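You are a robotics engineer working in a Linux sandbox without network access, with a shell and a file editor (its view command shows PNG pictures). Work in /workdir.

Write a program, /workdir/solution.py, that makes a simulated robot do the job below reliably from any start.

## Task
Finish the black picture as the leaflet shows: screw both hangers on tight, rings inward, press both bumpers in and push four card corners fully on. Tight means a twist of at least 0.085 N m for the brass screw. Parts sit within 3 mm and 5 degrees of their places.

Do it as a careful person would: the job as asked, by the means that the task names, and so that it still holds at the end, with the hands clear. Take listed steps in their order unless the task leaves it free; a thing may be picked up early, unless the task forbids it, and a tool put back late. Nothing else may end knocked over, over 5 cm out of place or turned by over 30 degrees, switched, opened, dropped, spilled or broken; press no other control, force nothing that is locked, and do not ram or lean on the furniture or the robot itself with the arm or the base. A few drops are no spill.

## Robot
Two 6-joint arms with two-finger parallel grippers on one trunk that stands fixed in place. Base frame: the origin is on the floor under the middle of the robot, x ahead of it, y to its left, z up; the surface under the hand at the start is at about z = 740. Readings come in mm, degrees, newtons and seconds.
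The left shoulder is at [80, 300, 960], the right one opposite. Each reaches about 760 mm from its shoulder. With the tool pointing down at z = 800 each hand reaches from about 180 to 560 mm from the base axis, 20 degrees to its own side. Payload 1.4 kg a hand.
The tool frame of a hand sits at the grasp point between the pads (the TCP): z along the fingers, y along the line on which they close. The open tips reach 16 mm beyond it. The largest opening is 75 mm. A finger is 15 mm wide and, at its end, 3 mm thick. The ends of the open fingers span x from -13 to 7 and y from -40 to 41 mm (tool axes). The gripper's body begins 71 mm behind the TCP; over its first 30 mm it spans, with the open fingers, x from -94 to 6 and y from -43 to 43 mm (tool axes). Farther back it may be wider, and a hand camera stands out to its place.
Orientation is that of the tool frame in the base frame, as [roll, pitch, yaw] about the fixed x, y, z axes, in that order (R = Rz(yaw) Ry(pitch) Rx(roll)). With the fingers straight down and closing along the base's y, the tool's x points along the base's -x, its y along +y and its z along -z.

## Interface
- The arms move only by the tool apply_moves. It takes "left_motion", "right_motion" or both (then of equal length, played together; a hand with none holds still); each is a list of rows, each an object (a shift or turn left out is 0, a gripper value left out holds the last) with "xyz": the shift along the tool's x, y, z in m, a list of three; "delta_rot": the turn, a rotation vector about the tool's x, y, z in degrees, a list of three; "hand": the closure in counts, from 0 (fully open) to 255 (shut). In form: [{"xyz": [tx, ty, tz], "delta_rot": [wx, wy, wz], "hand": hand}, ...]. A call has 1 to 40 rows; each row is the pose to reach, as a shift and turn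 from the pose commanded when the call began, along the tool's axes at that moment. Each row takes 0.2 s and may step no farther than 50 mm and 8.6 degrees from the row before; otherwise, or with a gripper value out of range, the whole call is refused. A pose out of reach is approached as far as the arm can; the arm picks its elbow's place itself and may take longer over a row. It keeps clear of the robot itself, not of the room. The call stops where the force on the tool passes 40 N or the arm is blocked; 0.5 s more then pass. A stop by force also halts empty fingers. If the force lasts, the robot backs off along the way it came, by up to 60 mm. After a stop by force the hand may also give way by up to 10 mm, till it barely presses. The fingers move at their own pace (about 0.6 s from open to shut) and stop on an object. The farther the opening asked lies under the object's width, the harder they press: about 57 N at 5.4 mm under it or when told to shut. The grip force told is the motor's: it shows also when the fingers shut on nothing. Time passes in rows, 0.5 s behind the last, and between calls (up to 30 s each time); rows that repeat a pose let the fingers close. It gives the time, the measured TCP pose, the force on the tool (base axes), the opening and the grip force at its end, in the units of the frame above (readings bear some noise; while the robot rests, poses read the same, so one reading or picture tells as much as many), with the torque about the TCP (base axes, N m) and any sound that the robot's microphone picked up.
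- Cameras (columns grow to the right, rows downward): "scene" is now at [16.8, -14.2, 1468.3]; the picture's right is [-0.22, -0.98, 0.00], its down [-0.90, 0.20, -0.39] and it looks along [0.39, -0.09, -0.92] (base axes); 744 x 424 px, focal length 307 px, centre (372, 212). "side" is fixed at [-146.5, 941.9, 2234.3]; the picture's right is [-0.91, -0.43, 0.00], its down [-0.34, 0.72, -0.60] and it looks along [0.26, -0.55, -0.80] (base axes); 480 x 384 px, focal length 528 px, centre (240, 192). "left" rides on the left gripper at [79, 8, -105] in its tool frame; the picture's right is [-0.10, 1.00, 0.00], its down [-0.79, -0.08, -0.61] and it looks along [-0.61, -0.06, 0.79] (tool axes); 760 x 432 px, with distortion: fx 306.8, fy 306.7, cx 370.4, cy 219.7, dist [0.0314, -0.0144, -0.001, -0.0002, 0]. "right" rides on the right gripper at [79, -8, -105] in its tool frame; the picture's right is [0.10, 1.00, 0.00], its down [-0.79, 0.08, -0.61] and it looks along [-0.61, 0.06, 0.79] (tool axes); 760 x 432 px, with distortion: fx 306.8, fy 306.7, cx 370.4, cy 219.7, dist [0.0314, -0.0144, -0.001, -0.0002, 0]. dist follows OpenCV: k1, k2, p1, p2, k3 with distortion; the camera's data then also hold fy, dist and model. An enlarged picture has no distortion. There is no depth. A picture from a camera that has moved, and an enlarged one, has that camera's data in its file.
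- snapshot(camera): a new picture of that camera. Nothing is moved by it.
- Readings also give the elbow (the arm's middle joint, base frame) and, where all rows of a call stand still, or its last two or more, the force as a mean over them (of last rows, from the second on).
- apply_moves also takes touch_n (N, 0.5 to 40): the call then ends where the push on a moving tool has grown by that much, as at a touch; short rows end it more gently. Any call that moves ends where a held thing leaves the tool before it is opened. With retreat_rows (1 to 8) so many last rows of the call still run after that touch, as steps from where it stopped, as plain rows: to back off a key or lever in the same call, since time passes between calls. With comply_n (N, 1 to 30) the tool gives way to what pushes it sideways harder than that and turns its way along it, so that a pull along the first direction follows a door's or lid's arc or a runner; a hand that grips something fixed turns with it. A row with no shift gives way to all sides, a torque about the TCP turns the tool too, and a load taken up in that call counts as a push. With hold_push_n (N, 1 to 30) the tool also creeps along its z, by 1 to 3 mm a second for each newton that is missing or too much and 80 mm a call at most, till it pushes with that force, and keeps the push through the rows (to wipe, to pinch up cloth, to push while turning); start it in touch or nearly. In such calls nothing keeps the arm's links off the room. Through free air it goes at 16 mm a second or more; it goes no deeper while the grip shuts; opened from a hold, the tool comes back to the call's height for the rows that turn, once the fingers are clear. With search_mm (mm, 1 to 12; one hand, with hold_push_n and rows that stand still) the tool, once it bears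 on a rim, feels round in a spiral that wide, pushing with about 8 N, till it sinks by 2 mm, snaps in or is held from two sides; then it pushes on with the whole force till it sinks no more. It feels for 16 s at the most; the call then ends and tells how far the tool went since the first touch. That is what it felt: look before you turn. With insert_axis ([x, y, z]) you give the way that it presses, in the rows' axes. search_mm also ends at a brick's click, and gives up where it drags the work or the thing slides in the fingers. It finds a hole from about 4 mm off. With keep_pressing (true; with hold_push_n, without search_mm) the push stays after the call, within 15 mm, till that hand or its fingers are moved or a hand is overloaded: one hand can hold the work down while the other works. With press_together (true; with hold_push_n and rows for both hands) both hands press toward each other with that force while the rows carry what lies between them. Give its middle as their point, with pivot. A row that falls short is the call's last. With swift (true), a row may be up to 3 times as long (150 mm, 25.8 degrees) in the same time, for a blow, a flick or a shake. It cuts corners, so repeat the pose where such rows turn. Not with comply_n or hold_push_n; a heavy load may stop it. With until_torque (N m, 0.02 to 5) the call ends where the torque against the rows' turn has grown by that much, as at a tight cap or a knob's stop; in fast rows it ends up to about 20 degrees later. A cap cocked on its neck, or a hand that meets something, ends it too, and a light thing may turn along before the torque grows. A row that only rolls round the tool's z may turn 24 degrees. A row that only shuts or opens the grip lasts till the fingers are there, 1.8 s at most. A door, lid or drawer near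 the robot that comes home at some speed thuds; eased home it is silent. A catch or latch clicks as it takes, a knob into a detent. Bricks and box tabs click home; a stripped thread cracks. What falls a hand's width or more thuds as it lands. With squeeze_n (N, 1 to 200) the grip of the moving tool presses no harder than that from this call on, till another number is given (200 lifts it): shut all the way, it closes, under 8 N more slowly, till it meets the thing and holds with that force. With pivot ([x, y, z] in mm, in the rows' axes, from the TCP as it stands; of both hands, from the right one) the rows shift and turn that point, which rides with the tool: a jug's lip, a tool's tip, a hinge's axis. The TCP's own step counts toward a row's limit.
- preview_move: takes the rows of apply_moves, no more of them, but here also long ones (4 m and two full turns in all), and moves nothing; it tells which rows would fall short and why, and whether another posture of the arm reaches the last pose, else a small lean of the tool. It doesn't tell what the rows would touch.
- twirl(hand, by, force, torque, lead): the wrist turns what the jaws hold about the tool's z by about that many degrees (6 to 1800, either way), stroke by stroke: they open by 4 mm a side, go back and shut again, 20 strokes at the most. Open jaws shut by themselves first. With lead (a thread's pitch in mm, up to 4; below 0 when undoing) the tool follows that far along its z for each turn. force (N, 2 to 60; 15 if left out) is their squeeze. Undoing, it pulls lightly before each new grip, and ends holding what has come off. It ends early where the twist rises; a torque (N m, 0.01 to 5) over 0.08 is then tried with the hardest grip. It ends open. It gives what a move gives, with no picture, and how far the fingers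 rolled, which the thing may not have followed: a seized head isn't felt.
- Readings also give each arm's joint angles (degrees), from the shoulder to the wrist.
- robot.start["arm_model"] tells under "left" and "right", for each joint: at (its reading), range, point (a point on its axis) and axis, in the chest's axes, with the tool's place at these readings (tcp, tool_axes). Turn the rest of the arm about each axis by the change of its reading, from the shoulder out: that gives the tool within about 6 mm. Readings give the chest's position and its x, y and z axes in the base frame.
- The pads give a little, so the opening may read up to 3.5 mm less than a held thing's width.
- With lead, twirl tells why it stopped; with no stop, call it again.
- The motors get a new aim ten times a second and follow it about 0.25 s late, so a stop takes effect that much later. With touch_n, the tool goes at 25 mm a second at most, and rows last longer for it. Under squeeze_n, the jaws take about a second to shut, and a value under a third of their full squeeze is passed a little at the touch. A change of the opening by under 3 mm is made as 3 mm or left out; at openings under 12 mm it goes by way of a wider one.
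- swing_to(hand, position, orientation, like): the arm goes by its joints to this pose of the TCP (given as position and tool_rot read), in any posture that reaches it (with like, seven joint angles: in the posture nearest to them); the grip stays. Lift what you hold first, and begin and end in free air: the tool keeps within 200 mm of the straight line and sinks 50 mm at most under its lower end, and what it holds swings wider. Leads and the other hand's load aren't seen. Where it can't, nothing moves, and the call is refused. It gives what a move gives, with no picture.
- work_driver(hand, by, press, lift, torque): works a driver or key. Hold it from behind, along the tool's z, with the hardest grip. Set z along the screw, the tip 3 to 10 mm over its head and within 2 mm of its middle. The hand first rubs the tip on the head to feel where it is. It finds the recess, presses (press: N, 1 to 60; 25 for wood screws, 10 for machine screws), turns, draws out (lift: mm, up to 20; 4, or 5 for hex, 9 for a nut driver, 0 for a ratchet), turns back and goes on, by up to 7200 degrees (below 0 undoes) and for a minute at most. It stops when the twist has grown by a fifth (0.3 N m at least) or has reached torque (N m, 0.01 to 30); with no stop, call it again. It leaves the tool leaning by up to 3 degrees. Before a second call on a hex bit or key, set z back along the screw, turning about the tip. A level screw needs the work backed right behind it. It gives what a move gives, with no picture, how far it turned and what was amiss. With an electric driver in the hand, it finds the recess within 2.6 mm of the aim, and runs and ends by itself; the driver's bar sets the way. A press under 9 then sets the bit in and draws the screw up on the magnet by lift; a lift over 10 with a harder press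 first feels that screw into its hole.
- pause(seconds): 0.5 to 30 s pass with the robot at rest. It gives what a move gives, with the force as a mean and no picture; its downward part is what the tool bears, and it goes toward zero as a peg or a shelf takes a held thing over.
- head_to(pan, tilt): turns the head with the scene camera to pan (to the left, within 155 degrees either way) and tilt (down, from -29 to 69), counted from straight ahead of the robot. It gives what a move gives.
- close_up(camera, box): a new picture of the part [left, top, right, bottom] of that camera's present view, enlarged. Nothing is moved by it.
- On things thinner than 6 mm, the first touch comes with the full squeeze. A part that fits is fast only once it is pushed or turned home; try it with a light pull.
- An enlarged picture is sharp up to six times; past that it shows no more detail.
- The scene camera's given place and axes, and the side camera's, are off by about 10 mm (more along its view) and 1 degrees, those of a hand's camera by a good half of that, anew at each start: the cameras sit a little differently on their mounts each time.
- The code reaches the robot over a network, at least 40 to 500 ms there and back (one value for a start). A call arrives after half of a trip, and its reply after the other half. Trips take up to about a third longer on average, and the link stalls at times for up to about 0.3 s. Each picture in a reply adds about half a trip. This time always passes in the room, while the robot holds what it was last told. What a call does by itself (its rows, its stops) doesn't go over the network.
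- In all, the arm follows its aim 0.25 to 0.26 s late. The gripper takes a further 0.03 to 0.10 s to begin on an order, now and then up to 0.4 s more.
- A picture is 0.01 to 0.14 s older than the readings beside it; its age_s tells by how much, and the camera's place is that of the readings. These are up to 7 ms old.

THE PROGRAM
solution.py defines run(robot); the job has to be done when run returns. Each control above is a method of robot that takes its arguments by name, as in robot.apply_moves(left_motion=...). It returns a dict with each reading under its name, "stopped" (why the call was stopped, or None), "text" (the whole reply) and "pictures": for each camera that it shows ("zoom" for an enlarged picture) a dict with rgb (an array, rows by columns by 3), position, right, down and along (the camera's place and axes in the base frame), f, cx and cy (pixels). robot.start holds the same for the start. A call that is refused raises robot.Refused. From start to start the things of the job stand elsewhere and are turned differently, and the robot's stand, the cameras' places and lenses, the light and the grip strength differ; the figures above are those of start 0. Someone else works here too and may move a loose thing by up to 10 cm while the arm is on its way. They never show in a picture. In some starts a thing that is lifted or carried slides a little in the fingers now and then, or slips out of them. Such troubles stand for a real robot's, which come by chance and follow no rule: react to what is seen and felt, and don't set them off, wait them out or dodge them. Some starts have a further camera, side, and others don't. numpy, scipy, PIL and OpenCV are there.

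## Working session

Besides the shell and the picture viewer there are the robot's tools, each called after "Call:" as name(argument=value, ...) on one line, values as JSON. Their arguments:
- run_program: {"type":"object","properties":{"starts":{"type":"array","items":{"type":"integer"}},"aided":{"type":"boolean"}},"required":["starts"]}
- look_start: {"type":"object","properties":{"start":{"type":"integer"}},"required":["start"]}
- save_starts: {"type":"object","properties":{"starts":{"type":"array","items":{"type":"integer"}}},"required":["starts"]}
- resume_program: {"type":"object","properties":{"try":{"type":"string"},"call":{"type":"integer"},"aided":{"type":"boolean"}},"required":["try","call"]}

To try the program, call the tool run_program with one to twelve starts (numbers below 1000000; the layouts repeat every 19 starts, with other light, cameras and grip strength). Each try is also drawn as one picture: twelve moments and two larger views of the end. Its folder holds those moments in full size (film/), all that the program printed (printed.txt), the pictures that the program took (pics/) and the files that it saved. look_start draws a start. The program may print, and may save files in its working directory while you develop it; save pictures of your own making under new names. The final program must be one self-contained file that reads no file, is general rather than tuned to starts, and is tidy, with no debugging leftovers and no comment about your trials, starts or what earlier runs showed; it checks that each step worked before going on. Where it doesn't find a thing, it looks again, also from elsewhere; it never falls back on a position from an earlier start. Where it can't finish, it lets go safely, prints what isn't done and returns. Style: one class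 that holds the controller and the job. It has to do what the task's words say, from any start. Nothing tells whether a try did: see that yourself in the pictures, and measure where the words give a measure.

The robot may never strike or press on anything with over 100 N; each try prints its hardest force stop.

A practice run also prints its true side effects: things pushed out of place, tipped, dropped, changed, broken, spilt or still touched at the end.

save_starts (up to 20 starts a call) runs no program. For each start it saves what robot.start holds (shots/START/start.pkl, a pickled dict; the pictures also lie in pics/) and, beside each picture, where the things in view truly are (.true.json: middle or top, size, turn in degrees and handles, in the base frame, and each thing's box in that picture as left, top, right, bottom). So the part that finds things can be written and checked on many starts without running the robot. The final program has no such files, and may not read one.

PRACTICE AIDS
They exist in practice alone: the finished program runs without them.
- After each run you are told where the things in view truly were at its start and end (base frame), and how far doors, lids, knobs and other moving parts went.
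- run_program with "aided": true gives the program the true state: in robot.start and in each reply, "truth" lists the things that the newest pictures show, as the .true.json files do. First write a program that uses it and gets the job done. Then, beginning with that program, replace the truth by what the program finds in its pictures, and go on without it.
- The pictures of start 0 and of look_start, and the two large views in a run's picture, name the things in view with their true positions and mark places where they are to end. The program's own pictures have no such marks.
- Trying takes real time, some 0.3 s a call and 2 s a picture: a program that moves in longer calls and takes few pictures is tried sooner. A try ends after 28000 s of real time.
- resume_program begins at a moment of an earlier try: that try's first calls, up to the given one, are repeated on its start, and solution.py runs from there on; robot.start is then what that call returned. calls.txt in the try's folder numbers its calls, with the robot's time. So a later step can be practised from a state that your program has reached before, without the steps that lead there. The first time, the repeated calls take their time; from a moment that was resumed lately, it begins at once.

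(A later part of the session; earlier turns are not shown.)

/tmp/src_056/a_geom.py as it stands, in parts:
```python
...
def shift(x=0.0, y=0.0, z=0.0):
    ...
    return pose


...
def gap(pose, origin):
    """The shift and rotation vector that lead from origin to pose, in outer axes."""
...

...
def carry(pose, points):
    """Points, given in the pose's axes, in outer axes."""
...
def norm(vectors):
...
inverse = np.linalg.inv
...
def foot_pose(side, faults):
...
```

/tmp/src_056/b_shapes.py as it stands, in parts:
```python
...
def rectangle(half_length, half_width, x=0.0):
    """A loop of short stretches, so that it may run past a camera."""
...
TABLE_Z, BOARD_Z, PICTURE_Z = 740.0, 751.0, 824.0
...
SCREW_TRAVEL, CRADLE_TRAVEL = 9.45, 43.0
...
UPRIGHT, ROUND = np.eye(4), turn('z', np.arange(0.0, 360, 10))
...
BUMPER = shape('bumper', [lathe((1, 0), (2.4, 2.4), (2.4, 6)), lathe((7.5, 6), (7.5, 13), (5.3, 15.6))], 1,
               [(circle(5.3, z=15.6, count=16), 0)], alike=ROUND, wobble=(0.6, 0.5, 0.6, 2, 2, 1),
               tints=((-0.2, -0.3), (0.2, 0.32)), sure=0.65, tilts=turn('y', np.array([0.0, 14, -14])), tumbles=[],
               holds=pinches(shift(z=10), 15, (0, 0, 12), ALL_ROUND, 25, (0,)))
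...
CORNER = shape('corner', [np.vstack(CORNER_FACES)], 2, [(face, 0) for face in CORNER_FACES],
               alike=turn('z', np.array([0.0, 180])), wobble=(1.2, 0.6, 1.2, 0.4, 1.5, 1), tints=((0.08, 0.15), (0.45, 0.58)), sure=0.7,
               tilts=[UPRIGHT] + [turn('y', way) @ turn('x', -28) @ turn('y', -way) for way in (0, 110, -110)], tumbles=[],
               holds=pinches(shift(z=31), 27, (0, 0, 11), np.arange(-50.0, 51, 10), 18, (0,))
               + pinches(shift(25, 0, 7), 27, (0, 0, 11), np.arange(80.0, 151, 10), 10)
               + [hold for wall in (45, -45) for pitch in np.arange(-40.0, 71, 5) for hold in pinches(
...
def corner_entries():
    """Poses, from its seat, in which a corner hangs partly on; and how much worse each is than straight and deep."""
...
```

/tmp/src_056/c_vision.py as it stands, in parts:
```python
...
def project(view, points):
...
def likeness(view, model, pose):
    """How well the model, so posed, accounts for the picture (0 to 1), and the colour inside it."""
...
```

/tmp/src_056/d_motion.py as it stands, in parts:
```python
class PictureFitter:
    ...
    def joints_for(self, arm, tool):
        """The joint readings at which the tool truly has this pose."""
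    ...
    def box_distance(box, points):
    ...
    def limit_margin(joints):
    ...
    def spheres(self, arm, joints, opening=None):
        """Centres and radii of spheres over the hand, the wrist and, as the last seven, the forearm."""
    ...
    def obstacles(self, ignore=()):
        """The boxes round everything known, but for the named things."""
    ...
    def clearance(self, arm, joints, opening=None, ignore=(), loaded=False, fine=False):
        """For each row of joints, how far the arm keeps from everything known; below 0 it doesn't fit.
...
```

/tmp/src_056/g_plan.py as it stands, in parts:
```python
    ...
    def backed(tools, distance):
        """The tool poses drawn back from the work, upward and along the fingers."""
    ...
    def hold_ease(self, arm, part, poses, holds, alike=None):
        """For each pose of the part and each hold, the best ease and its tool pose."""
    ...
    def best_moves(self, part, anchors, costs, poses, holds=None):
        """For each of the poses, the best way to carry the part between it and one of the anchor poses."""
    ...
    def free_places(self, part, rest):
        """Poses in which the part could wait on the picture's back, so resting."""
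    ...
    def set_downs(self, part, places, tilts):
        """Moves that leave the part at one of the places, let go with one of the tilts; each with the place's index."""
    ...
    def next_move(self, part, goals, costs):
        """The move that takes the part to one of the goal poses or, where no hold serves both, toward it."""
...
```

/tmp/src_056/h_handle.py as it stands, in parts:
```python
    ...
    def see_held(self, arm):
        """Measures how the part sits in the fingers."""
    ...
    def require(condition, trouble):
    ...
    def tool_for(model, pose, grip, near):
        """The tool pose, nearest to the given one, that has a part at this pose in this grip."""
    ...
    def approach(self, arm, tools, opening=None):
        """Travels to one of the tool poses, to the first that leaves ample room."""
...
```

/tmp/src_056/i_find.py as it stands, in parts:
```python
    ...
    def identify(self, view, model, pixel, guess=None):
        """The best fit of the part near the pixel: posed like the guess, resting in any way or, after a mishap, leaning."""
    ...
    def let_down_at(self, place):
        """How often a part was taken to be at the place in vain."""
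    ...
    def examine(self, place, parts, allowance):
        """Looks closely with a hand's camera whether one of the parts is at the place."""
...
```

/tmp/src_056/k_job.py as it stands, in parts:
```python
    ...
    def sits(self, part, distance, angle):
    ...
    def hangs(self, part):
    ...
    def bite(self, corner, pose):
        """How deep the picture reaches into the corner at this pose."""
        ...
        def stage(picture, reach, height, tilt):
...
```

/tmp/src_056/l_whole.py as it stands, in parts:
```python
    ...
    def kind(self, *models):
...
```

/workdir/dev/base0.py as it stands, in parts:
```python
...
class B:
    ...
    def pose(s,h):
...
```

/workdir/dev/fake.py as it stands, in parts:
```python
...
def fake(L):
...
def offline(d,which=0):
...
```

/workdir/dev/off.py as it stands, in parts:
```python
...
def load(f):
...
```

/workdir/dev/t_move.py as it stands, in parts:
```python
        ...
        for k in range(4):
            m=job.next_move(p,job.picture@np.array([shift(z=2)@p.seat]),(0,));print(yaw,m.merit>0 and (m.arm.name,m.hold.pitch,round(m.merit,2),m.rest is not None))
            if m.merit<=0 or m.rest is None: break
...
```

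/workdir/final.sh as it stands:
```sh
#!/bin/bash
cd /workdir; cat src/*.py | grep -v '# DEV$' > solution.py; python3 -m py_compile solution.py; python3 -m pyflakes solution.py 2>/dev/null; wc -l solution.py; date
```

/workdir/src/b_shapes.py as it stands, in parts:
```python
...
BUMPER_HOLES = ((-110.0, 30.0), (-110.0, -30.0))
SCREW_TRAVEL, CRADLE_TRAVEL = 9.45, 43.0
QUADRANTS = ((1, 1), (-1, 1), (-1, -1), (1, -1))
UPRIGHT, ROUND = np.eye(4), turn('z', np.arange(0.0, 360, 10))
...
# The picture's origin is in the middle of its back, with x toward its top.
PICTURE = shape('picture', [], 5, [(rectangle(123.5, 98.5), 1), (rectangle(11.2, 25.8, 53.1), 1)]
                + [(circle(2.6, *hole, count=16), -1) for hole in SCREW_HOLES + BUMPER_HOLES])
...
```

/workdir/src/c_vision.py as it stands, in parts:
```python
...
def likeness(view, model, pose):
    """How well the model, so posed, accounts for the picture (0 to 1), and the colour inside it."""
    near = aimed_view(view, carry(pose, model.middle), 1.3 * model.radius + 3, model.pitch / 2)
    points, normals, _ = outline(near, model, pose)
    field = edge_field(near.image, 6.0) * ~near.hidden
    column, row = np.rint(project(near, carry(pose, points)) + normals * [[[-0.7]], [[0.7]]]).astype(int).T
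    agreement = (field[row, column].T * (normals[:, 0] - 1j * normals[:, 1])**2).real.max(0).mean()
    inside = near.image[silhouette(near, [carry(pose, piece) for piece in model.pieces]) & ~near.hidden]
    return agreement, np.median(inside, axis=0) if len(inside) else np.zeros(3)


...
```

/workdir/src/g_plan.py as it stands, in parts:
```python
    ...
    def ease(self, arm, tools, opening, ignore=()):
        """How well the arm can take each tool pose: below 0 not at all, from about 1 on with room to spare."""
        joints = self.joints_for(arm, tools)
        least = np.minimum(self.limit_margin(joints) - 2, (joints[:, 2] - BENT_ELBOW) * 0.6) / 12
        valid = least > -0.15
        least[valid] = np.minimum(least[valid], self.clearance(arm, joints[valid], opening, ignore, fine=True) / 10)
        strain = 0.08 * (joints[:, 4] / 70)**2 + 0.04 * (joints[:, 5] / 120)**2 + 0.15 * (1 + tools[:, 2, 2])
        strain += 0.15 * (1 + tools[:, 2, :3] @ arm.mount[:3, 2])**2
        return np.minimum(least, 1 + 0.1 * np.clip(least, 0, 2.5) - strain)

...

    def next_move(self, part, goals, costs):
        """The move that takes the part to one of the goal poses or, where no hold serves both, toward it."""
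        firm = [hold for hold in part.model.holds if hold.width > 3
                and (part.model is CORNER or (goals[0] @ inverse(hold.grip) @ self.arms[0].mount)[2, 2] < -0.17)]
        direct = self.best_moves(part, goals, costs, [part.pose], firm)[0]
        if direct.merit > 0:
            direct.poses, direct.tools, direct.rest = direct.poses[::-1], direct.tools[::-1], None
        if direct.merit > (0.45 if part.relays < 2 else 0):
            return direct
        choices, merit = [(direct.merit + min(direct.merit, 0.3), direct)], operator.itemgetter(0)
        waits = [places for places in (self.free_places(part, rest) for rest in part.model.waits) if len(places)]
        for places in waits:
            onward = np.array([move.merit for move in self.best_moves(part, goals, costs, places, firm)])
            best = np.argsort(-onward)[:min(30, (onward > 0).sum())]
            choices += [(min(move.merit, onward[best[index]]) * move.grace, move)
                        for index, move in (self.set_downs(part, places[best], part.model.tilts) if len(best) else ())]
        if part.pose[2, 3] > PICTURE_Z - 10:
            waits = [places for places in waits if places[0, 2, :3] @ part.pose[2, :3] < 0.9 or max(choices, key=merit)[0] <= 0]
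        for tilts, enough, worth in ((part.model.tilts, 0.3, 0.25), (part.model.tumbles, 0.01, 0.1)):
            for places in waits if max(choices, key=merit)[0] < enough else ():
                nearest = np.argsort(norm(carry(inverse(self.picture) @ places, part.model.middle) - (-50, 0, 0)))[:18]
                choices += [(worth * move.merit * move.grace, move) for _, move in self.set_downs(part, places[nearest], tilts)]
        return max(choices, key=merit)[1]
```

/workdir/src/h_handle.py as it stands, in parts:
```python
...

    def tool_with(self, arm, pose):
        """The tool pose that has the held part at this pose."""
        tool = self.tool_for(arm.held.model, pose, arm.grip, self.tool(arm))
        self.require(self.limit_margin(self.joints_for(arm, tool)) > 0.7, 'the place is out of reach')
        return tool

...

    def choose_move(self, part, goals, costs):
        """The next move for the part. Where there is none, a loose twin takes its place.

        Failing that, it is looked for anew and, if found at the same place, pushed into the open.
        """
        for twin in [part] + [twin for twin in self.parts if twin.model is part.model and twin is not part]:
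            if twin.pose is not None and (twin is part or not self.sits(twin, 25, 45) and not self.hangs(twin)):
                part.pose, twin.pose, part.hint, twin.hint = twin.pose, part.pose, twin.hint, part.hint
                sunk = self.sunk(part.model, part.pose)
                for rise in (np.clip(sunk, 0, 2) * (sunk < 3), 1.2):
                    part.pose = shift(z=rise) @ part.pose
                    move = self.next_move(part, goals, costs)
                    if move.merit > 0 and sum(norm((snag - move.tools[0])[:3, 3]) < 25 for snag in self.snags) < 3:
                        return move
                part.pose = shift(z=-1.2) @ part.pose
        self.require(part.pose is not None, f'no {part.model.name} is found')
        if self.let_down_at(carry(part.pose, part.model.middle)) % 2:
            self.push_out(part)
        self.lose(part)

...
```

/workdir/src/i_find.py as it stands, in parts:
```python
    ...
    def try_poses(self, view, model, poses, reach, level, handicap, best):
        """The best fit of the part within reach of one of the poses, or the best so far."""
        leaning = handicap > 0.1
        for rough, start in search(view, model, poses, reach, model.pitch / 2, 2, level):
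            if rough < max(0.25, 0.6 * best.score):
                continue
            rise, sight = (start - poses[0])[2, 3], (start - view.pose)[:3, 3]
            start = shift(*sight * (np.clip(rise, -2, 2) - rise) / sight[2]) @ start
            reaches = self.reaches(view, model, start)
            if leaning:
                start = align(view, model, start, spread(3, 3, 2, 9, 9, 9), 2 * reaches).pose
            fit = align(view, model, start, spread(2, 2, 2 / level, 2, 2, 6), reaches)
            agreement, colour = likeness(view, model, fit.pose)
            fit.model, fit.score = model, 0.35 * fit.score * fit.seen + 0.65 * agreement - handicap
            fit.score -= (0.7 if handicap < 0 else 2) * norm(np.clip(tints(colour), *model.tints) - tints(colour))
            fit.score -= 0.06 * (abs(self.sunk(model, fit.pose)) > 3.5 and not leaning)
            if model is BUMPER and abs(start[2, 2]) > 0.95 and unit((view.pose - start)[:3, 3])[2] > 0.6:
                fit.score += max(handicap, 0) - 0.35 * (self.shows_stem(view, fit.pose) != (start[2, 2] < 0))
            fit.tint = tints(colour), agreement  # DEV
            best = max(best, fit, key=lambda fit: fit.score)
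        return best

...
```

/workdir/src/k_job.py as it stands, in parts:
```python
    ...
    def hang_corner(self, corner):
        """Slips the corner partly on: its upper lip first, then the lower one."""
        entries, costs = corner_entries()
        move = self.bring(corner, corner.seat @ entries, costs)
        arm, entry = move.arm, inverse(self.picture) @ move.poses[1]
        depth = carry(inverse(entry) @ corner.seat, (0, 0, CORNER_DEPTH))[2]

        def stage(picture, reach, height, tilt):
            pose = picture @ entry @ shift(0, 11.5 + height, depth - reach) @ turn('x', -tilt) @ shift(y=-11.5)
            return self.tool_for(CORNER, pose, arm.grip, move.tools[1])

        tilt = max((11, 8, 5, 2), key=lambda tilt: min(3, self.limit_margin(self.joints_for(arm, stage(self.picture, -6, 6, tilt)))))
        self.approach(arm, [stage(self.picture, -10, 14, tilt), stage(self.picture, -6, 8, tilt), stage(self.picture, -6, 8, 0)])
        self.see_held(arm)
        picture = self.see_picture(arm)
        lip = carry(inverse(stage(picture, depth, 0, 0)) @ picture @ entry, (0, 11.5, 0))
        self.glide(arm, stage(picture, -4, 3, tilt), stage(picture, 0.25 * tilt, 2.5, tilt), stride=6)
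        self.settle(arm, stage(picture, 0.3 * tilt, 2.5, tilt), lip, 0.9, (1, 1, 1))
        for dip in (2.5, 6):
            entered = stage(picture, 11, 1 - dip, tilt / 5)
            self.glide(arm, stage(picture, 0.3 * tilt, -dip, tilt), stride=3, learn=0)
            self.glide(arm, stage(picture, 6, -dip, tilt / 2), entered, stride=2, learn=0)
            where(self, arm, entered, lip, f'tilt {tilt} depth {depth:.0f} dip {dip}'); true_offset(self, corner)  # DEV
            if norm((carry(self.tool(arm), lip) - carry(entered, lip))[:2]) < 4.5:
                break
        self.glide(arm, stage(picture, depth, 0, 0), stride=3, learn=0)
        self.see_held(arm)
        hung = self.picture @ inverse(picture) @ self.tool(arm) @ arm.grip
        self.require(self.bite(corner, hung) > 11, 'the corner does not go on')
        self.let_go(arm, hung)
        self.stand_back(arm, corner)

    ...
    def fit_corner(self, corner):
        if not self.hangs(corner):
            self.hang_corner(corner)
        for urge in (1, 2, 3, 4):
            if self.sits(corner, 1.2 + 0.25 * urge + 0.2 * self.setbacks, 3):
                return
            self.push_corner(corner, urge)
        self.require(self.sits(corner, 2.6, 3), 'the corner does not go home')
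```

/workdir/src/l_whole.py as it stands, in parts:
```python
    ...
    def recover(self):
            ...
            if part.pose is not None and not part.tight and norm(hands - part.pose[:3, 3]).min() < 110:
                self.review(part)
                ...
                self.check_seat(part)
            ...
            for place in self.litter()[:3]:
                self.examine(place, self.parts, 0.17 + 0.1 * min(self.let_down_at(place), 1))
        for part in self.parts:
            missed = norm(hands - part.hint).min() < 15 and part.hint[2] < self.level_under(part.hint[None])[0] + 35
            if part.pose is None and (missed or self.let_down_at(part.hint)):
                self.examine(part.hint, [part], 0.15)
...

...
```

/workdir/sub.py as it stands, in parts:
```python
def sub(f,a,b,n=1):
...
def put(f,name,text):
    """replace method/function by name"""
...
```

```bash
cd /workdir && python3 - <<'E'
exec(open('/workdir/sub.py').read())
put('g','next_move','''    def next_move(self, part, goals, costs):
        """The move that takes the part to one of the goal poses or, where no hold serves both, toward it."""
        model = part.model
        firm = [hold for hold in model.holds if hold.width > 3
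                and (model is CORNER or (goals[0] @ inverse(hold.grip) @ self.arms[0].mount)[2, 2] < -0.17)]
        direct = self.best_moves(part, goals, costs, [part.pose], firm)[0]
        if direct.merit > 0:
            direct.poses, direct.tools, direct.rest = direct.poses[::-1], direct.tools[::-1], None
        if direct.merit > (0.45 if part.relays < 2 else 0):
            return direct
        choices, merit = [(direct.merit + min(direct.merit, 0.3), direct)], operator.itemgetter(0)
        waits = [places for places in (self.free_places(part, rest) for rest in model.waits) if len(places)]
        aims, prospect = [], 0.05
        for places in waits:
            onward = np.array([move.merit for move in self.best_moves(part, goals, costs, places, firm)])
            best = np.argsort(-onward)[:min(30, (onward > 0).sum())]
            aims, prospect = aims + list(places[best]), max(prospect, onward.max())
            choices += [(min(move.merit, onward[best[index]]) * move.grace, move)
                        for index, move in (self.set_downs(part, places[best], model.tilts) if len(best) else ())]
        if part.pose[2, 3] > PICTURE_Z - 10:
            stuck = max(choices, key=merit)[0] <= 0
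            for places in waits if stuck and aims else ():
                remoteness = norm(gap(places[:, None], np.array(aims))).min(1)
                choices += [(min(move.merit, 0.5) * 100 / (remoteness[index] + 100), move)
                            for index, move in self.set_downs(part, places, [UPRIGHT]) if norm(gap(move.rest, part.pose)) > 35]
            waits = [places for places in waits if places[0, 2, :3] @ part.pose[2, :3] < 0.9 or max(choices, key=merit)[0] <= 0]
        for tilts, enough, worth in ((model.tilts, 0.3, 0.5), (model.tumbles, 0.01, 0.2)):
            for places in waits if max(choices, key=merit)[0] < enough else ():
                nearest = np.argsort(norm(carry(inverse(self.picture) @ places, model.middle) - (-50, 0, 0)))[:18]
                choices += [(worth * min(prospect, 0.5) * move.merit * move.grace, move)
                            for _, move in self.set_downs(part, places[nearest], tilts)]
        return max(choices, key=merit)[1]
''')
sub('c','''(0 to 1), and the colour inside it."""''','''(0 to 1), and the colours inside it."""''')
sub('c','''    return agreement, np.median(inside, axis=0) if len(inside) else np.zeros(3)''','''    return agreement, inside if len(inside) else np.zeros((1, 3))''')
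sub('i','''            agreement, colour = likeness(view, model, fit.pose)
''','''            agreement, inside = likeness(view, model, fit.pose)
            colour = np.median(inside, axis=0)
''')
sub('i','''            fit.tint = tints''','''            if model is BUMPER and norm(carry(inverse(self.picture) @ fit.pose, model.middle) - (LABEL_X, 0, 8)) < 32:
                fit.score -= np.clip(2 * np.ptp(np.log(np.percentile(inside.mean(1), (25, 85)) + 8)) - 1, 0, 0.4)  # lettering
            fit.tint = tints''')
sub('b','''SCREW_TRAVEL, CRADLE_TRAVEL = 9.45, 43.0
''','''LABEL_X, SCREW_TRAVEL, CRADLE_TRAVEL = 53.1, 9.45, 43.0
''')
sub('b','rectangle(11.2, 25.8, 53.1)','rectangle(11.2, 25.8, LABEL_X)')
sub('l','''            if part.pose is None and (missed or self.let_down_at(part.hint)):''','''            if part.pose is None and (missed or self.let_down_at(part.hint)) and self.let_down_at(part.hint) % 3 != 2:''')
sub('l','''                self.examine(place, self.parts, 0.17 + 0.1 * min(self.let_down_at(place), 1))''','''                self.examine(place, self.parts, (0.17, 0.27, 0.1)[self.let_down_at(place) % 3] + 0.1 * (self.let_down_at(place) > 2))''')
put('h','tool_with','''    def leeway(self, arm, tools):
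        """How far, at these tool poses, the hand's bulk keeps from things and the joints from their ends; below 0 they touch."""
        joints = self.joints_for(arm, np.array(tools))
        centres, radii = self.spheres(arm, joints)
        centres, radii = carry(foot_pose(arm.side, arm.faults), centres[:, radii > 12]), radii[radii > 12] - 5
        room = min((self.box_distance(box, centres) - radii).min() for box in self.obstacles())
        return min(room, 2 * self.limit_margin(joints).min() - 1)

    def tool_with(self, arm, pose):
        """The tool pose that has the held part at this pose."""
        tool = self.tool_for(arm.held.model, pose, arm.grip, self.tool(arm))
        self.require(self.leeway(arm, [tool]) > 0, 'the place is out of reach in this hold')
        return tool
''')
sub('k','''        tilt = max((11, 8, 5, 2), key=lambda tilt: min(3, self.limit_margin(self.joints_for(arm, stage(self.picture, -6, 6, tilt)))))
        self.approach(arm, [stage(self.picture, -10, 14, tilt), stage(self.picture, -6, 8, tilt), stage(self.picture, -6, 8, 0)])
        self.see_held(arm)
''','''        def leeway(tilt):
            stages = ((-6, 6, tilt), (0.3 * tilt, -1, tilt), (depth, 0, 0))
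            return min(self.leeway(arm, [stage(self.picture, *values) for values in stages]), 4)

        tilt = max((11, 8, 5, 2), key=leeway)
        self.approach(arm, [stage(self.picture, -10, 14, tilt), stage(self.picture, -6, 8, tilt), stage(self.picture, -6, 8, 0)])
        self.see_held(arm)
        tilt = max((11, 8, 5, 2), key=leeway)
        print('   leeway', tilt, round(leeway(tilt), 1))  # DEV
        self.require(leeway(tilt) > -1 - self.setbacks, 'the corner has turned in the fingers')
''')
sub('k','''        self.require(self.bite(corner, hung) > 11, 'the corner does not go on')''','''        self.require(self.bite(corner, hung) > 11 and abs((hung - self.picture @ entry)[2, 3]) < 8, 'the corner does not go on')''')
sub('k','''            if self.sits(corner, 1.2 + 0.25 * urge + 0.2 * self.setbacks, 3):''','''            if self.sits(corner, min(1.2 + 0.25 * urge + 0.2 * self.setbacks, 2.4), 3):''')
E
grep -n "def gap" -A10 src/a_geom.py
cat > dev/t_176.py <<'E'
exec(open('dev/fake.py').read())
job,get=offline('056_start176',633)
for a in job.arms: a.joints=a.rest.copy()
entries,costs=corner_entries();part=job.kind(CORNER)[0];part.relays=1
def walk():
  for _ in range(4):
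    t=time.time();m=job.next_move(part,job.picture@part.seat@entries,costs)
    print(gap(part.pose,job.picture@CORNER.rests[0]).round(),m.arm.name,m.hold.width,m.hold.pitch,round(m.merit,2),m.rest is not None,round(time.time()-t,1))
    if m.rest is None: break
    part.pose=m.rest;part.relays+=1
walk()
part.pose=offline('056_start176',46)[0].kind(CORNER)[0].pose;part.relays=0;walk()
job,get=offline('056_start177',46)
for p in job.parts: p.pose=None
for i in (14,204,211,212,368):
    v=get(i);print(i,job.identify(v,BUMPER,project(v,carry(job.picture,(53,0,0)))).score)
E
python3 dev/t_176.py
```

```text
49:def gap(pose, origin):
50-    """The shift and rotation vector that lead from origin to pose, in outer axes."""
51-    rotation = Rotation.from_matrix(pose[..., :3, :3] @ origin[..., :3, :3].swapaxes(-1, -2))
52-    return np.concatenate([pose[..., :3, 3] - origin[..., :3, 3], rotation.as_rotvec(degrees=True)], -1)
53-
54-
55-def stepped(pose, step):
56-    """The reverse of gap."""
57-    return shift(*pose[:3, 3]) @ twist(step) @ shift(*-pose[:3, 3]) @ pose
58-
59-
[ -20.  -23.    0.    0.   -0. -100.] right 52 15.0 1.21 True 0.6
[ -20.  -23.    0.    0.   -0. -100.] right 52 15.0 1.21 True 0.6
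[ -20.  -23.    0.    0.   -0. -100.] right 52 15.0 1.21 True 0.6
[ -20.  -23.    0.    0.   -0. -100.] right 52 15.0 1.21 True 0.6
[104. 333. -87. -89.   4.  -0.] left 27 -30.0 0.82 True 0.2
[ -23.  -30.    0.    0.    0. -120.] right 52 15.0 1.21 True 0.6
[ -20.  -23.    0.    0.   -0. -100.] right 52 15.0 1.21 True 0.6
[ -20.  -23.    0.    0.   -0. -100.] right 52 15.0 1.21 True 0.6
14 0.28913386192030466
204 0.24817433302620362
211 0.34446218335537704
212 0.4069842390840389
368 0.2899573924110094
```

```bash
cd /workdir && cat > dev/t_176b.py <<'E'
exec(open('dev/fake.py').read())
job,get=offline('056_start176',633)
for a in job.arms: a.joints=a.rest.copy()
entries,costs=corner_entries();part=job.kind(CORNER)[0];part.relays=1
print(job.picture[:3,3],gap(job.picture,shift(*job.picture[:3,3])))
goals=job.picture@part.seat@entries;arm=job.arms[1]
e,T=job.hold_ease(arm,part,goals,CORNER.holds)
for f in np.argsort(-e.ravel())[:8]:
    i,k=np.unravel_index(f,e.shape);j=job.joints_for(arm,T[i,k]);h=CORNER.holds[k];b=job.backed(T[i,k],25);jb=job.joints_for(arm,b)
    print(i,k,h.pitch,round(e[i,k],2),round(costs[i],2),j.round(),job.clearance(arm,j,h.opening,(part.name,),fine=True).round(1),jb.round(),job.clearance(arm,jb,h.opening,(part.name,),fine=True).round(1),round(T[i,k][2,:3]@arm.mount[:3,2],2))
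places=job.free_places(part,CORNER.waits[0])
on=np.array([m.merit for m in job.best_moves(part,goals,costs,places)]);print('   onward',np.sort(on)[::-1][:5],len(places))
for name in job.boxes: print(name,job.clearance(arm,jb,h.opening,[n for n in job.boxes if n!=name]+[p.name for p in job.parts],fine=True).round(1),end='; ')
E
python3 dev/t_176b.py; grep -n "^draw" -A14 runs/056_start176/out.txt | cut -c1-140; grep -n "track" runs/056_start176/out.txt | cut -c1-100
```

```text
[514.93 -58.92 824.  ] [ 0.    0.    0.    0.    0.   -1.69]
34 64 50.0 -0.04 0.48 [-14.  74.  33.  47. -43. -44.] [-0.9] [-14.  71.  32.  50. -43. -45.] [34.3] -0.04
34 66 55.0 -0.06 0.48 [-13.  69.  45.  35. -47. -43.] [-1.5] [-13.  66.  45.  39. -48. -43.] [21.8] 0.05
36 66 55.0 -0.06 0.5 [-13.  67.  48.  34. -47. -43.] [-1.6] [-12.  64.  48.  37. -48. -44.] [21.8] 0.05
20 63 50.0 -0.07 0.42 [ -8.  85.  24.  58. -49. 117.] [2.7] [ -7.  82.  24.  61. -49. 116.] [26.3] -0.98
19 63 50.0 -0.14 0.28 [ -8.  86.  21.  58. -49. 118.] [2.8] [ -8.  83.  22.  61. -49. 116.] [26.4] -0.98
18 68 60.0 -0.18 0.4 [-11.  84.  17.  54. -57. -52.] [-99.] [-10.  82.  15.  59. -57. -54.] [-99.] 0.13
20 65 55.0 -0.19 0.42 [ -7.  82.  33.  49. -54. 118.] [-99.] [ -6.  79.  34.  52. -54. 117.] [15.7] -0.95
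18 65 55.0 -0.21 0.4 [ -7.  84.  28.  51. -54. 119.] [-99.] [ -7.  81.  29.  54. -54. 117.] [15.8] -0.95
   onward [-1. -1. -1. -1. -1.] 132
picture [91.3]; cradle [151.3]; cradle across [90.8]; table [66.6]; parts board [151.3]; corner board [55.8]; rack [151.3]; fence [151.3]; leaflet [151.3]; block [151.3]; driver [151.3]; 28:draw left -40.0 0.78 -0.12 # 46 156.6
29-   truth black picture frame [550.0, -66.0, 813.0] -90.0 0  
30-   truth picture cradle [550.0, -66.0, 777.0] -90.0 0  
31-   picture [ 0.49 -0.76  0.02 -0.02 -0.27 -0.04] 0.61 0.68 v 30
32-   track [ 4.88  1.39 -0.    0.    0.   -0.24] 0.84 1.0 tilt 0.33 v 31
33-STEP mount_hanger left screw # 85 207.2
34-move left hanger right 21.6 10.0 0.86 relay # 85 207.2
35-   first left hanger [ 0.56  1.71 -0.44  0.23  0.   -0.03] 0.74 v 33
36-   see left hanger [ 0.18 -0.84 -0.66  0.58  0.38  0.14] 0.71 1.0 v 34
37-   see left hanger [-0.1  -0.57  1.56  0.32 -0.35 -0.29] 0.7 1.0 v 35
38-   pinch 0.62 2 w 22.3 [-0.05 -0.07 -0.89  0.32  0.02  0.01]
39-   held [ 0.25  0.64 -0.25  0.88 -0.48  0.25] 0.66  0.66 0.92 22.3 v 36
40-   held [ 1.11 -0.21 -1.46 -1.6  -1.29 -0.38] 0.65 SLID 0.76 0.93 22.3 v 37
41-move left hanger right 21.6 40.0 0.79  # 101 237.7
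42-   first left hanger [-0.08 -3.43 -1.23  0.88 -0.46  0.85] 0.66 v 38
32:   track [ 4.88  1.39 -0.    0.    0.   -0.24] 0.84 1.0 tilt 0.33 v 31
101:   track [-0.21 -0.27 -0.   -0.    0.    0.05] 0.87 0.94 tilt 0.39 v 75
161:   track [-0.07 -0.06 -0.   -0.    0.   -0.16] 0.86 0.87 tilt 0.37 v 112
164:   track [-0.    0.01 -0.    0.    0.   -0.  ] 0.88 0.87 tilt 0.38 v 114
166:   track [-0. -0. -0.  0.  0.  0.] 0.87 0.87 tilt 0.38 v 116
189:   track [-1.13  0.02 -0.    0.   -0.    0.  ] 0.76 0.67 tilt 0.35 v 132
206:   track [-0.48 -0.09  0.    0.   -0.   -0.24] 0.0 0.69 tilt 0.92 v 134
209:   track [ 0.45 -0.43  0.    0.   -0.   -0.18] 0.0 0.69 tilt 2.53 v 135
214:   track [ 1.18  0.36 -0.    0.   -0.    0.19] 0.83 0.72 tilt 0.36 v 136
217:   track [ 0.05 -0.01 -0.   -0.   -0.    0.  ] 0.84 0.73 tilt 0.37 v 137
220:   track [-1.05  0.    0.    0.   -0.   -0.  ] 0.76 0.75 tilt 0.36 v 138
237:   track [ 1.03  0.01 -0.    0.   -0.    0.01] 0.88 0.87 tilt 0.36 v 147
254:   track [ 0.12 -0.1  -0.    0.   -0.   -1.03] 0.85 0.87 tilt 0.33 v 149
257:   track [ 0.02 -0.01 -0.    0.    0.   -0.  ] 0.89 0.87 tilt 0.38 v 150
260:   track [ 0.01  0.01 -0.    0.    0.    0.  ] 0.89 0.87 tilt 0.38 v 151
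274:   track [ 0.02 -0.01 -0.    0.    0.   -0.  ] 0.88 0.87 tilt 0.39 v 154
400:   track [-0.16 -0.02 -0.    0.   -0.    0.17] 0.83 0.75 tilt 0.39 v 231
422:   track [ 0.01 -0.02 -0.   -0.   -0.   -0.12] 0.8 0.69 tilt 0.39 v 246
426:   track [-0.96  0.06  0.   -0.   -0.   -0.11] 0.8 0.66 tilt 0.39 v 249
449:   track [-0.03  0.02 -0.   -0.   -0.    0.02] 0.8 0.6 tilt 0.39 v 263
453:   track [ 0.31  0.31 -0.   -0.   -0.    1.22] 0.81 0.57 tilt 0.4 v 266
457:   track [-0.73  0.01 -0.    0.   -0.   -0.3 ] 0.81 0.57 tilt 0.39 v 269
478:   track [ 0.01 -0.03 -0.    0.   -0.    0.01] 0.81 0.54 tilt 0.41 v 283
482:   track [ 1.26 -0.61  0.    0.   -0.    0.41] 0.82 0.49 tilt 0.41 v 286
503:   track [ 0.15 -0.   -0.    0.   -0.    0.02] 0.85 0.45 tilt 0.42 v 300
507:   track [ 0.42  0.64 -0.    0.    0.   -0.43] 0.86 0.42 tilt 0.42 v 303
510:   track [ 0.03 -0.   -0.    0.    0.   -0.03] 0.89 0.42 tilt 0.42 v 305
513:   track [ 0. -0. -0.  0.  0. -0.] 0.89 0.42 tilt 0.42 v 307
516:   track [ 0. -0. -0.  0.  0.  0.] 0.89 0.42 tilt 0.42 v 309
519:   track [ 0.  0. -0.  0.  0. -0.] 0.89 0.42 tilt 0.42 v 311
522:   track [-0. -0. -0.  0.  0.  0.] 0.89 0.42 tilt 0.42 v 313
525:   track [ 0.  0. -0.  0.  0.  0.] 0.89 0.42 tilt 0.42 v 315
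```

```bash
cd /workdir && python3 - <<'E'
exec(open('/workdir/sub.py').read())
sub('g','''        least[valid] = np.minimum(least[valid], self.clearance(arm, joints[valid], opening, ignore, fine=True) / 10)
''','''        room = self.clearance(arm, joints[valid], opening, ignore, fine=True) + min(1.5 * self.setbacks, 3.5)
        least[valid] = np.minimum(least[valid], room / 10)
''')
sub('g','''        if part.pose[2, 3] > PICTURE_Z - 10:
            stuck''','''        self.require(aims or direct.merit > 0, f"no hold gets the {model.name} to its place")
        if part.pose[2, 3] > PICTURE_Z - 10:
            stuck''')
sub('g','''waits if stuck and aims else ()''','''waits if stuck else ()''')
sub('g','''f"no hold gets the {model.name} to its place"''',"""f'no hold gets the {model.name} to its place'""")
E
cat > dev/t_176b.py <<'E'
exec(open('dev/fake.py').read())
job,get=offline('056_start176',633)
for a in job.arms: a.joints=a.rest.copy()
entries,costs=corner_entries();part=job.kind(CORNER)[0];part.relays=1
goals=job.picture@part.seat@entries;arm=job.arms[1]
e,T=job.hold_ease(arm,part,goals,CORNER.holds)
names=list(job.boxes)+[p.name for p in job.parts]
for i,k in ((34,64),(34,66),(36,66)):
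    j=job.joints_for(arm,T[i,k]);h=CORNER.holds[k]
    print(sorted((float(job.clearance(arm,j,h.opening,[n for n in names if n!=name or n==part.name],fine=True)[0].round(1)),name) for name in names)[:3])
print([(p.name,p.pose[:3,3].round()) for p in job.kind(CORNER)])
for job.setbacks in (0,1,2,3):
    e,T=job.hold_ease(arm,part,goals,CORNER.holds);print((e*(1-costs[:,None])).max())
E
python3 dev/t_176b.py
```

```text
[(-0.9, 'picture'), (10.7, 'lower left corner'), (38.0, 'lower right corner')]
[(-1.5, 'lower left corner'), (4.7, 'picture'), (31.5, 'lower right corner')]
[(-1.6, 'lower left corner'), (19.7, 'picture'), (28.3, 'lower right corner')]
[('upper left corner', array([495., -62., 838.])), ('upper right corner', array([504., 300., 751.])), ('lower left corner', array([614., 194., 751.])), ('lower right corner', array([498., 200., 751.]))]
-0.021976246201241424
-0.0008478625010729346
0.03005213749892707
0.04035213749892707
```

```bash
cd /workdir && python3 - <<'E'
exec(open('/workdir/sub.py').read())
sub('h','''        """The next move for the part. Where there is none, a loose twin takes its place.

        Failing that, it is looked for anew and, if found at the same place, pushed into the open.
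        """
        for twin in [part] + [twin for twin in self.parts if twin.model is part.model and twin is not part]:
            if twin.pose is not None and (twin is part or not self.sits(twin, 25, 45) and not self.hangs(twin)):
                part.pose, twin.pose, part.hint, twin.hint = twin.pose, part.pose, twin.hint, part.hint
                sunk = self.sunk(part.model, part.pose)
                for rise in (np.clip(sunk, 0, 2) * (sunk < 3), 1.2):
                    part.pose = shift(z=rise) @ part.pose
                    move = self.next_move(part, goals, costs)
                    if move.merit > 0 and sum(norm((snag - move.tools[0])[:3, 3]) < 25 for snag in self.snags) < 3:
                        return move
                part.pose = shift(z=-1.2) @ part.pose
''','''        """The next move for the part. Where there is none, a loose twin takes its place.

        Failing that, it is looked for anew and, if found at the same place, pushed into the open.
        """
        for twin in [part] * (part.pose is not None) + self.loose_twins(part):
            self.swap(part, twin)
            sunk = self.sunk(part.model, part.pose)
            for rise in (np.clip(sunk, 0, 2) * (sunk < 3), 1.2):
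                part.pose = shift(z=rise) @ part.pose
                move = self.next_move(part, goals, costs)
                if move.merit > 0 and sum(norm((snag - move.tools[0])[:3, 3]) < 25 for snag in self.snags) < 3:
                    return move
            part.pose = shift(z=-1.2) @ part.pose
''')
sub('h','''    def choose_move(self''','''    def loose_twins(self, part):
        return [twin for twin in self.kind(part.model)
                if twin is not part and twin.pose is not None and not self.sits(twin, 25, 45) and not self.hangs(twin)]

    @staticmethod
    def swap(part, twin):
        part.pose, twin.pose, part.hint, twin.hint = twin.pose, part.pose, twin.hint, part.hint

    def choose_move(self''')
sub('k','''        """Slips the corner partly on: its upper lip first, then the lower one."""
        entries, costs = corner_entries()
''','''        """Slips a corner partly on: its upper lip first, then the lower one. The one most in the hand's way is taken first."""
        if corner.pose is not None and not corner.setbacks:
            self.swap(corner, min([corner] + self.loose_twins(corner),
                                  key=lambda twin: norm((twin.pose - self.picture @ corner.seat)[:3, 3])))
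        entries, costs = corner_entries()
''')
E
cat > dev/t_176.py <<'E'
exec(open('dev/fake.py').read())
entries,costs=corner_entries()
for d in sorted(glob.glob('runs/056_*')):
    d=d[5:];job,get=offline(d,-1);first=offline(d,0)[0]
    for a in job.arms: a.joints=a.rest.copy()
    for p,q in zip(job.kind(CORNER),first.kind(CORNER)): p.pose=q.pose;p.setbacks=0
    out=[]
    for part in job.kind(CORNER):
        if part.pose is None: continue
        job.swap(part,min([part]+job.loose_twins(part),key=lambda t:norm((t.pose-job.picture@part.seat)[:3,3])));part.relays=0;L=[]
        for _ in range(5):
            try: m=job.choose_move(part,job.picture@part.seat@entries,costs)
            except RuntimeError as e: L.append(str(e));break
            L.append(f'{m.arm.name[0]}{m.hold.width}:{m.merit:.2f}')
            if m.rest is None: break
            part.pose=m.rest;part.relays+=1
        part.pose=job.picture@part.seat;out.append(' '.join(L))
    print(d[-3:],' | '.join(out))
E
python3 dev/t_176.py
```

```text
171 l27:1.01 l52:1.09 | l27:1.00 r52:1.14 | l27:1.00 r52:1.13 | l27:1.02 r52:1.04
173 l27:0.81 l52:0.33 | l27:0.46 r52:0.42 | l27:1.10 r52:1.09 | l27:0.98 r52:1.04
174 l27:0.78 l52:0.33 | l27:0.41 r52:0.33 | l27:1.07 l52:1.11 | l27:1.06 r52:1.03
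176 l27:0.70 l52:0.23 | l27:0.72 r52:0.76 | l27:1.11 r52:1.09 | l27:0.83 r52:1.04
177 l27:0.95 r52:1.09 | l27:0.93 r52:1.18 | l27:1.02 l52:1.02 | l27:0.62 l52:0.73
179 l27:0.63 r52:0.56 | r27:0.93 r52:1.04 | l27:1.08 r52:1.19 | l27:1.06 r52:1.18
180 l27:0.90 l52:0.55 | l27:0.79 r52:0.89 | l27:1.10 r52:1.14 | l27:0.88 r52:1.08
182 l27:1.02 l52:1.02 | l27:0.99 r52:1.09 | l27:1.03 r52:1.18 | l27:1.07 r52:1.08
184 l27:1.06 r52:1.04 | l27:1.03 r52:1.13 | l27:1.07 r52:1.19 | l27:1.07 r52:1.18
185 l27:1.03 l52:1.03 | l27:1.06 r52:1.06 | l27:1.06 r52:1.10 | l27:1.05 r52:1.03
187 l27:1.00 l52:1.04 | l27:1.01 r52:1.07 | l27:1.02 r52:1.14 | l27:0.96 l52:1.09
189 l27:1.00 l52:1.09 | l27:1.00 r52:1.15 | l27:0.98 r52:0.77 | l27:0.89 r52:0.82
```

```bash
cd /workdir && cat > dev/t_room2.py <<'E'
exec(open('dev/fake.py').read())
for d in sorted(glob.glob('runs/05[3-6]_*')):
    d=d[5:];job,get=offline(d,-1);M=pickle.load(open(f'runs/{d}/moves.pkl','rb'));out=[]
    calls=[int(l.split('#')[1].split()[0]) for l in open(f'runs/{d}/out.txt') if l.strip().startswith('tilt') and 'dip 2.5' in l]
    for c in calls:
        L=[m for m in M if c-5<=m['call']<=c+1 and m['by'] in('glide','hang_corner')]
        out.append(round(float(min(job.limit_margin(m['aims']).min() for m in L)),1))
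    first=[int(l.split('#')[1].split()[0]) for l in open(f'runs/{d}/out.txt') if l.startswith('STEP tighten')][:1] or [0]
    o=[]
    for m in M:
        if not 90<m['call']<first[0] or m['by']!='glide': continue
        arm=job.arms[m['side']>0]
        c,r=job.spheres(arm,m['j1'][None],20);c=carry(foot_pose(arm.side,arm.faults),c)[0];big=r>12
        o.append(round(float(min((job.box_distance(b,c[big])-r[big]).min() for b in job.obstacles([p.name for p in job.kind(CORNER,BUMPER)]))),1))
    print(d[-3:],out,min(o,default=0))
E
python3 dev/t_room2.py; ./lg 056_start182 88 104 all | cut -c1-140;  ./lg 056_start182 300 316 all | cut -c1-140; ./lg 056_start187 298 318 all | cut -c1-140
```

```text
137 [] 12.9
140 [30.3, 23.8, 36.2, 20.4] 10.1
141 [32.4, 19.1, 29.9, 34.4] 36.4
151 [36.0, 30.1, 23.5, 25.7] 18.7
144 [38.8, 37.9, 35.0, 22.4] 9.2
146 [30.9, 29.6, 37.6, 37.2] 10.3
150 [25.9, 29.8, 28.2, 30.1] 15.6
156 [21.4, 35.1, 35.1, 30.9] 6.8
134 [31.1, 26.0, 30.4, 22.6] 19.7
138 [13.5, 13.5, 32.3, 34.7] -0.1
142 [21.2, 23.1, 23.5, 37.6, 27.8] 12.4
145 [42.5, 16.0, 37.6, 23.5] 11.6
147 [34.6, 17.5, 30.6, 38.5] 18.4
148 [33.0, 28.6, 35.7, 34.3] 20.5
149 [15.1, 25.9, 35.1, 36.5] 35.8
165 [30.2, 28.9, 38.7, 36.6] 15.0
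171 [34.7, 37.9, 32.1, 17.7] 18.0
173 [20.4, 12.1, 15.7, 30.7] 28.3
174 [8.9, 24.9, 40.6, 53.8] 23.6
176 [9.2, 14.9, 26.2, 26.0] 1.5
177 [26.7, 36.0, 43.0, 42.5, 27.5] 13.0
179 [22.5, 19.2, 33.1, 33.4] 31.3
180 [25.5, 22.9, 38.8, 27.3] 32.0
182 [38.8, 38.8, 35.5, 21.1] 10.1
184 [32.4, 30.2, 38.7, 37.6] 8.4
185 [36.1, 17.7, 31.7, 37.8] 21.4
187 [16.4, 27.5, 35.6, 36.5] 34.3
189 [36.0, 31.6, 40.8, 26.1] 17.1
88:STEP mount_hanger right screw # 123 240.1
89:move right hanger right 21.6 15.0 0.34 # 123 240.1
first right hanger [-0.7 -1.2 -0.1 0.4 1.4 -0.7] 0.71 v 65
see right hanger [0.5 0.1 0.8 0.3 0.7 1.3] 0.63 1.0 v 66
see right hanger [0.3 0.6 0.3 0 0.4 0] 0.61 1.0 v 67
pinch 1.22 8 w 22.0 [-0.9 0.1 0.7 -0.1 -0.5 0.2]
held [0.3 0.3 -0.1 -0.4 0.3 0.9] 0.58 0.58 0.97 22.0 v 68
>> #140 heard: thud
>> #140 stopped in row 10 (right hand): the held thing left the tool; the commanded pose is now the measured one
right screw: the load has left the hand
track [0 0 0 0 0 0] 0.89 0.94 tilt 0.41 v 69
spot hanger [300.1 -419.2 764.2] 0.51 0.73 v 71
spot hanger [300.1 -419.4 764.1] 0.5 0.66 v 71
103:STEP mount_hanger right screw # 145 278.6
104:move right hanger right 14.4 -60.0 0.91 relay # 145 278.6
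>> #392 heard: snap
301:STEP fit_bumper right bumper # 394 735.7
302:move right bumper right 15 0.0 1.18 # 394 735.7
first right bumper [0.3 -0.6 1 -0.2 0 1.1] 0.75 v 171
see right bumper [0.7 -6 -0.4 -0.1 -0.1 -0.8] 0.06 1.0 v 172
right bumper: the bumper is not where it was
track [-0.1 0 0 0 0 0] 0.91 0.81 tilt 0.44 v 173
examine [282.3 -337.9 759.5] [] v 175
spot bumper [215.6 -461 747.5] 0.01 0.83 v 186
311:STEP fit_bumper right bumper # 416 774.2
312:move right bumper right 15 -65.0 0.34 relay # 416 774.2
first right bumper [0 -0.2 0.2 0 -0.3 -0.1] 0.91 v 187
see right bumper [-0.2 0.3 0.9 0.1 -0.1 -0.3] 0.65 1.0 v 188
see right bumper [0.3 0 0.3 0 -0.3 0] 0.73 1.0 v 189
pinch 0.57 5 w 13.3 [0.4 0 1.5 0.2 0.1 0.1]
pinch 0.36 1 w 13.3 [-0.7 -0.1 -0.7 0.3 0.2 0.6]
held [-0.8 -0.1 -0.3 0 2 -1.1] 0.28 SLID 0.48 0.67 13.3 v 174
held [0.1 0 0 0.2 0.4 0.2] 0.55 0.55 0.67 13.3 v 175
301:move right bumper right 15 0.0 1.18 # 397 717.6
first right bumper [12.9 -3.6 0.5 -6.7 43 19.8] 0.08 v 176
right bumper: the bumper is not where it was
track [0.1 -0.1 0 0 0 0.3] 0.83 0.81 tilt 0.47 v 177
examine [365.4 -93.1 831] [('bumper', np.float64(-1.0), np.float64(0.94)), ('bumper', np.float64(-1.0), np.float64(0.94)), ('bumper', np.flo
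308:STEP fit_bumper right bumper # 405 743.3
309:move right bumper right 15 140.0 0.56 relay # 405 743.3
first right bumper [0.1 -0.3 0.2 -0.1 -0.1 -0.5] 0.83 v 180
see right bumper [-0.4 0.6 -0.3 -0.3 0 0.2] 0.67 1.0 v 181
see right bumper [-0.2 0.2 -0.2 0.1 0.2 0.6] 0.63 1.0 v 182
pinch 0.75 1 w 13.3 [-0.4 0 -0.7 -0.1 0.5 -0.2]
held [-0.8 0.1 -0.2 -0.2 0.7 0] 0.67 0.67 0.61 13.3 v 183
held [-0.1 0 0.1 -0.1 0.3 0.1] 0.67 0.67 0.61 13.3 v 184
316:move right bumper left 15 55.0 0.94 relay # 422 791.5
first right bumper [-1 -1.2 0.4 -0.2 -0.2 0.8] 0.84 v 185
see right bumper [1.1 -0.8 -0.9 -0.1 0 0.6] 0.63 1.0 v 186
```

```bash
cd /workdir && ./final.sh && python3 dev/names.py | tail -20; grep -n "DEV\|truth\|true_offset\|checkpoint\|robot\.n\b\|robot\.clock\|\.index\|open(" solution.py; grep -n "print(" solution.py | cut -c1-120; awk 'length>135' solution.py | wc -l; sed -n 1,30p solution.py; sed -n 85,125p solution.py
```

```text
2534 solution.py
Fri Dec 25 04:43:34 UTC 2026
unused globals ['run', 'worth']
unused local camera {'self'}
unused local spheres {'self'}
unused local holding {'self'}
unused local box_corners {'self'}
['PictureFitter']
self missing set() unused {'run', '__init__'}
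2460:                print(f'{part.name}: {trouble}')
2510:            print(f'Nothing is done: {trouble}.')
2524:                print('The picture is finished.')
2530:        print('Not done:', ', '.join(undone))
1
"""Fits hangers, screws, bumpers and card corners to the black picture.

Lengths are in mm and angles in degrees. A pose is a 4 x 4 matrix; most
helpers also take stacks of them.
"""
import itertools
import operator
from types import SimpleNamespace as Record

import cv2
import numpy as np
from scipy.optimize import least_squares
from scipy.sparse.csgraph import dijkstra
from scipy.spatial.transform import Rotation


# ---------------------------------------------------------------- poses

def turn(axis, degrees):
    """The turn about 'x', 'y' or 'z'."""
    angle = np.radians(degrees)
    i, j = {'x': (1, 2), 'y': (2, 0), 'z': (0, 1)}[axis]
    pose = np.zeros(np.shape(angle) + (4, 4)) + np.eye(4)
    pose[..., i, i] = pose[..., j, j] = np.cos(angle)
    pose[..., j, i] = np.sin(angle)
    pose[..., i, j] = -pose[..., j, i]
    return pose


def shift(x=0.0, y=0.0, z=0.0):


# ---------------------------------------------------------------- the robot

DOWN = turn('y', 180)
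SHOULDER = (60.0, 300.0, 960.0)
SHOULDER_OUT, UPPER_ARM, FOREARM, WRIST = 20.0, 264.0, 252.25, 74.05
FOREARM_BEND = 13.772
WRIST_TO_TCP = np.array([43.97, 0.0, 166.28])
JOINT_LOW = np.array([-148.0, -88, 20, -88, -88, -118])
JOINT_HIGH = np.array([148.0, 118, 175, 88, 88, 118])
BENT_ELBOW = 24.0  # a straighter arm follows its aim poorly
STICTION = np.array([0.14, 0.4, 0.4, 0.25, 0.18, 0.17])
STIFFNESS = np.array([1.4, 1.4, 1.4, 0.175, 0.175, 0.175])  # N m a degree
FULL_OPENING = 75.0
LONGEST_ROW = (48.0, 8.3)
SHELF = (shift(20, 0, -850), np.array([195.0, 440, 22]))

# How an arm differs from its readings: six joint offsets, the sag of joints
# 2 to 5, the play of joint 1, the pose of its foot and that of its camera.
OFFSETS, SAG, PLAY, FOOT, MOUNT = slice(0, 6), slice(6, 10), 10, slice(11, 17), slice(17, 23)
FAULT_MEAN = np.r_[np.zeros(6), 0.04, 0.07, 0.65, 0.45, -0.09, np.zeros(12)]
FAULT_SPREAD = np.r_[1.5, 1.5, 1.5, 4, 3, 4, 0.04, 0.08, 0.2, 0.25, 0.03,
                     20, 16, 4, 0.8, 0.8, 0.3, 5, 5, 6, 0.5, 0.5, 0.5]


def arm_frames(side, joints):
    """The tool's pose, the shoulder, the elbow and the pose of the wrist's first link."""
    swing, lift, bend, pitch, lean, roll = np.moveaxis(joints, -1, 0)
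    upper = shift(SHOULDER[0], side * SHOULDER[1], SHOULDER[2]) @ turn('z', swing) @ shift(SHOULDER_OUT)
    elbow = upper @ turn('y', lift) @ shift(z=UPPER_ARM)
    wrist = elbow @ turn('y', bend - FOREARM_BEND) @ shift(z=FOREARM) @ turn('y', pitch + FOREARM_BEND - 180)
    tool = wrist @ shift(z=-WRIST) @ turn('x', lean) @ turn('z', roll) @ DOWN @ shift(*WRIST_TO_TCP)
    return tool, upper[..., :3, 3], elbow[..., :3, 3], wrist


def arm_joints(side, tool):
    """The joint angles for a tool pose; out of reach, they break the limits."""
    hub = carry(tool, -WRIST_TO_TCP) - np.multiply(SHOULDER, (1, side, 1))
    swing = np.degrees(np.arctan2(hub[..., 1], hub[..., 0]))
    local = turn('z', -swing) @ tool @ DOWN
```

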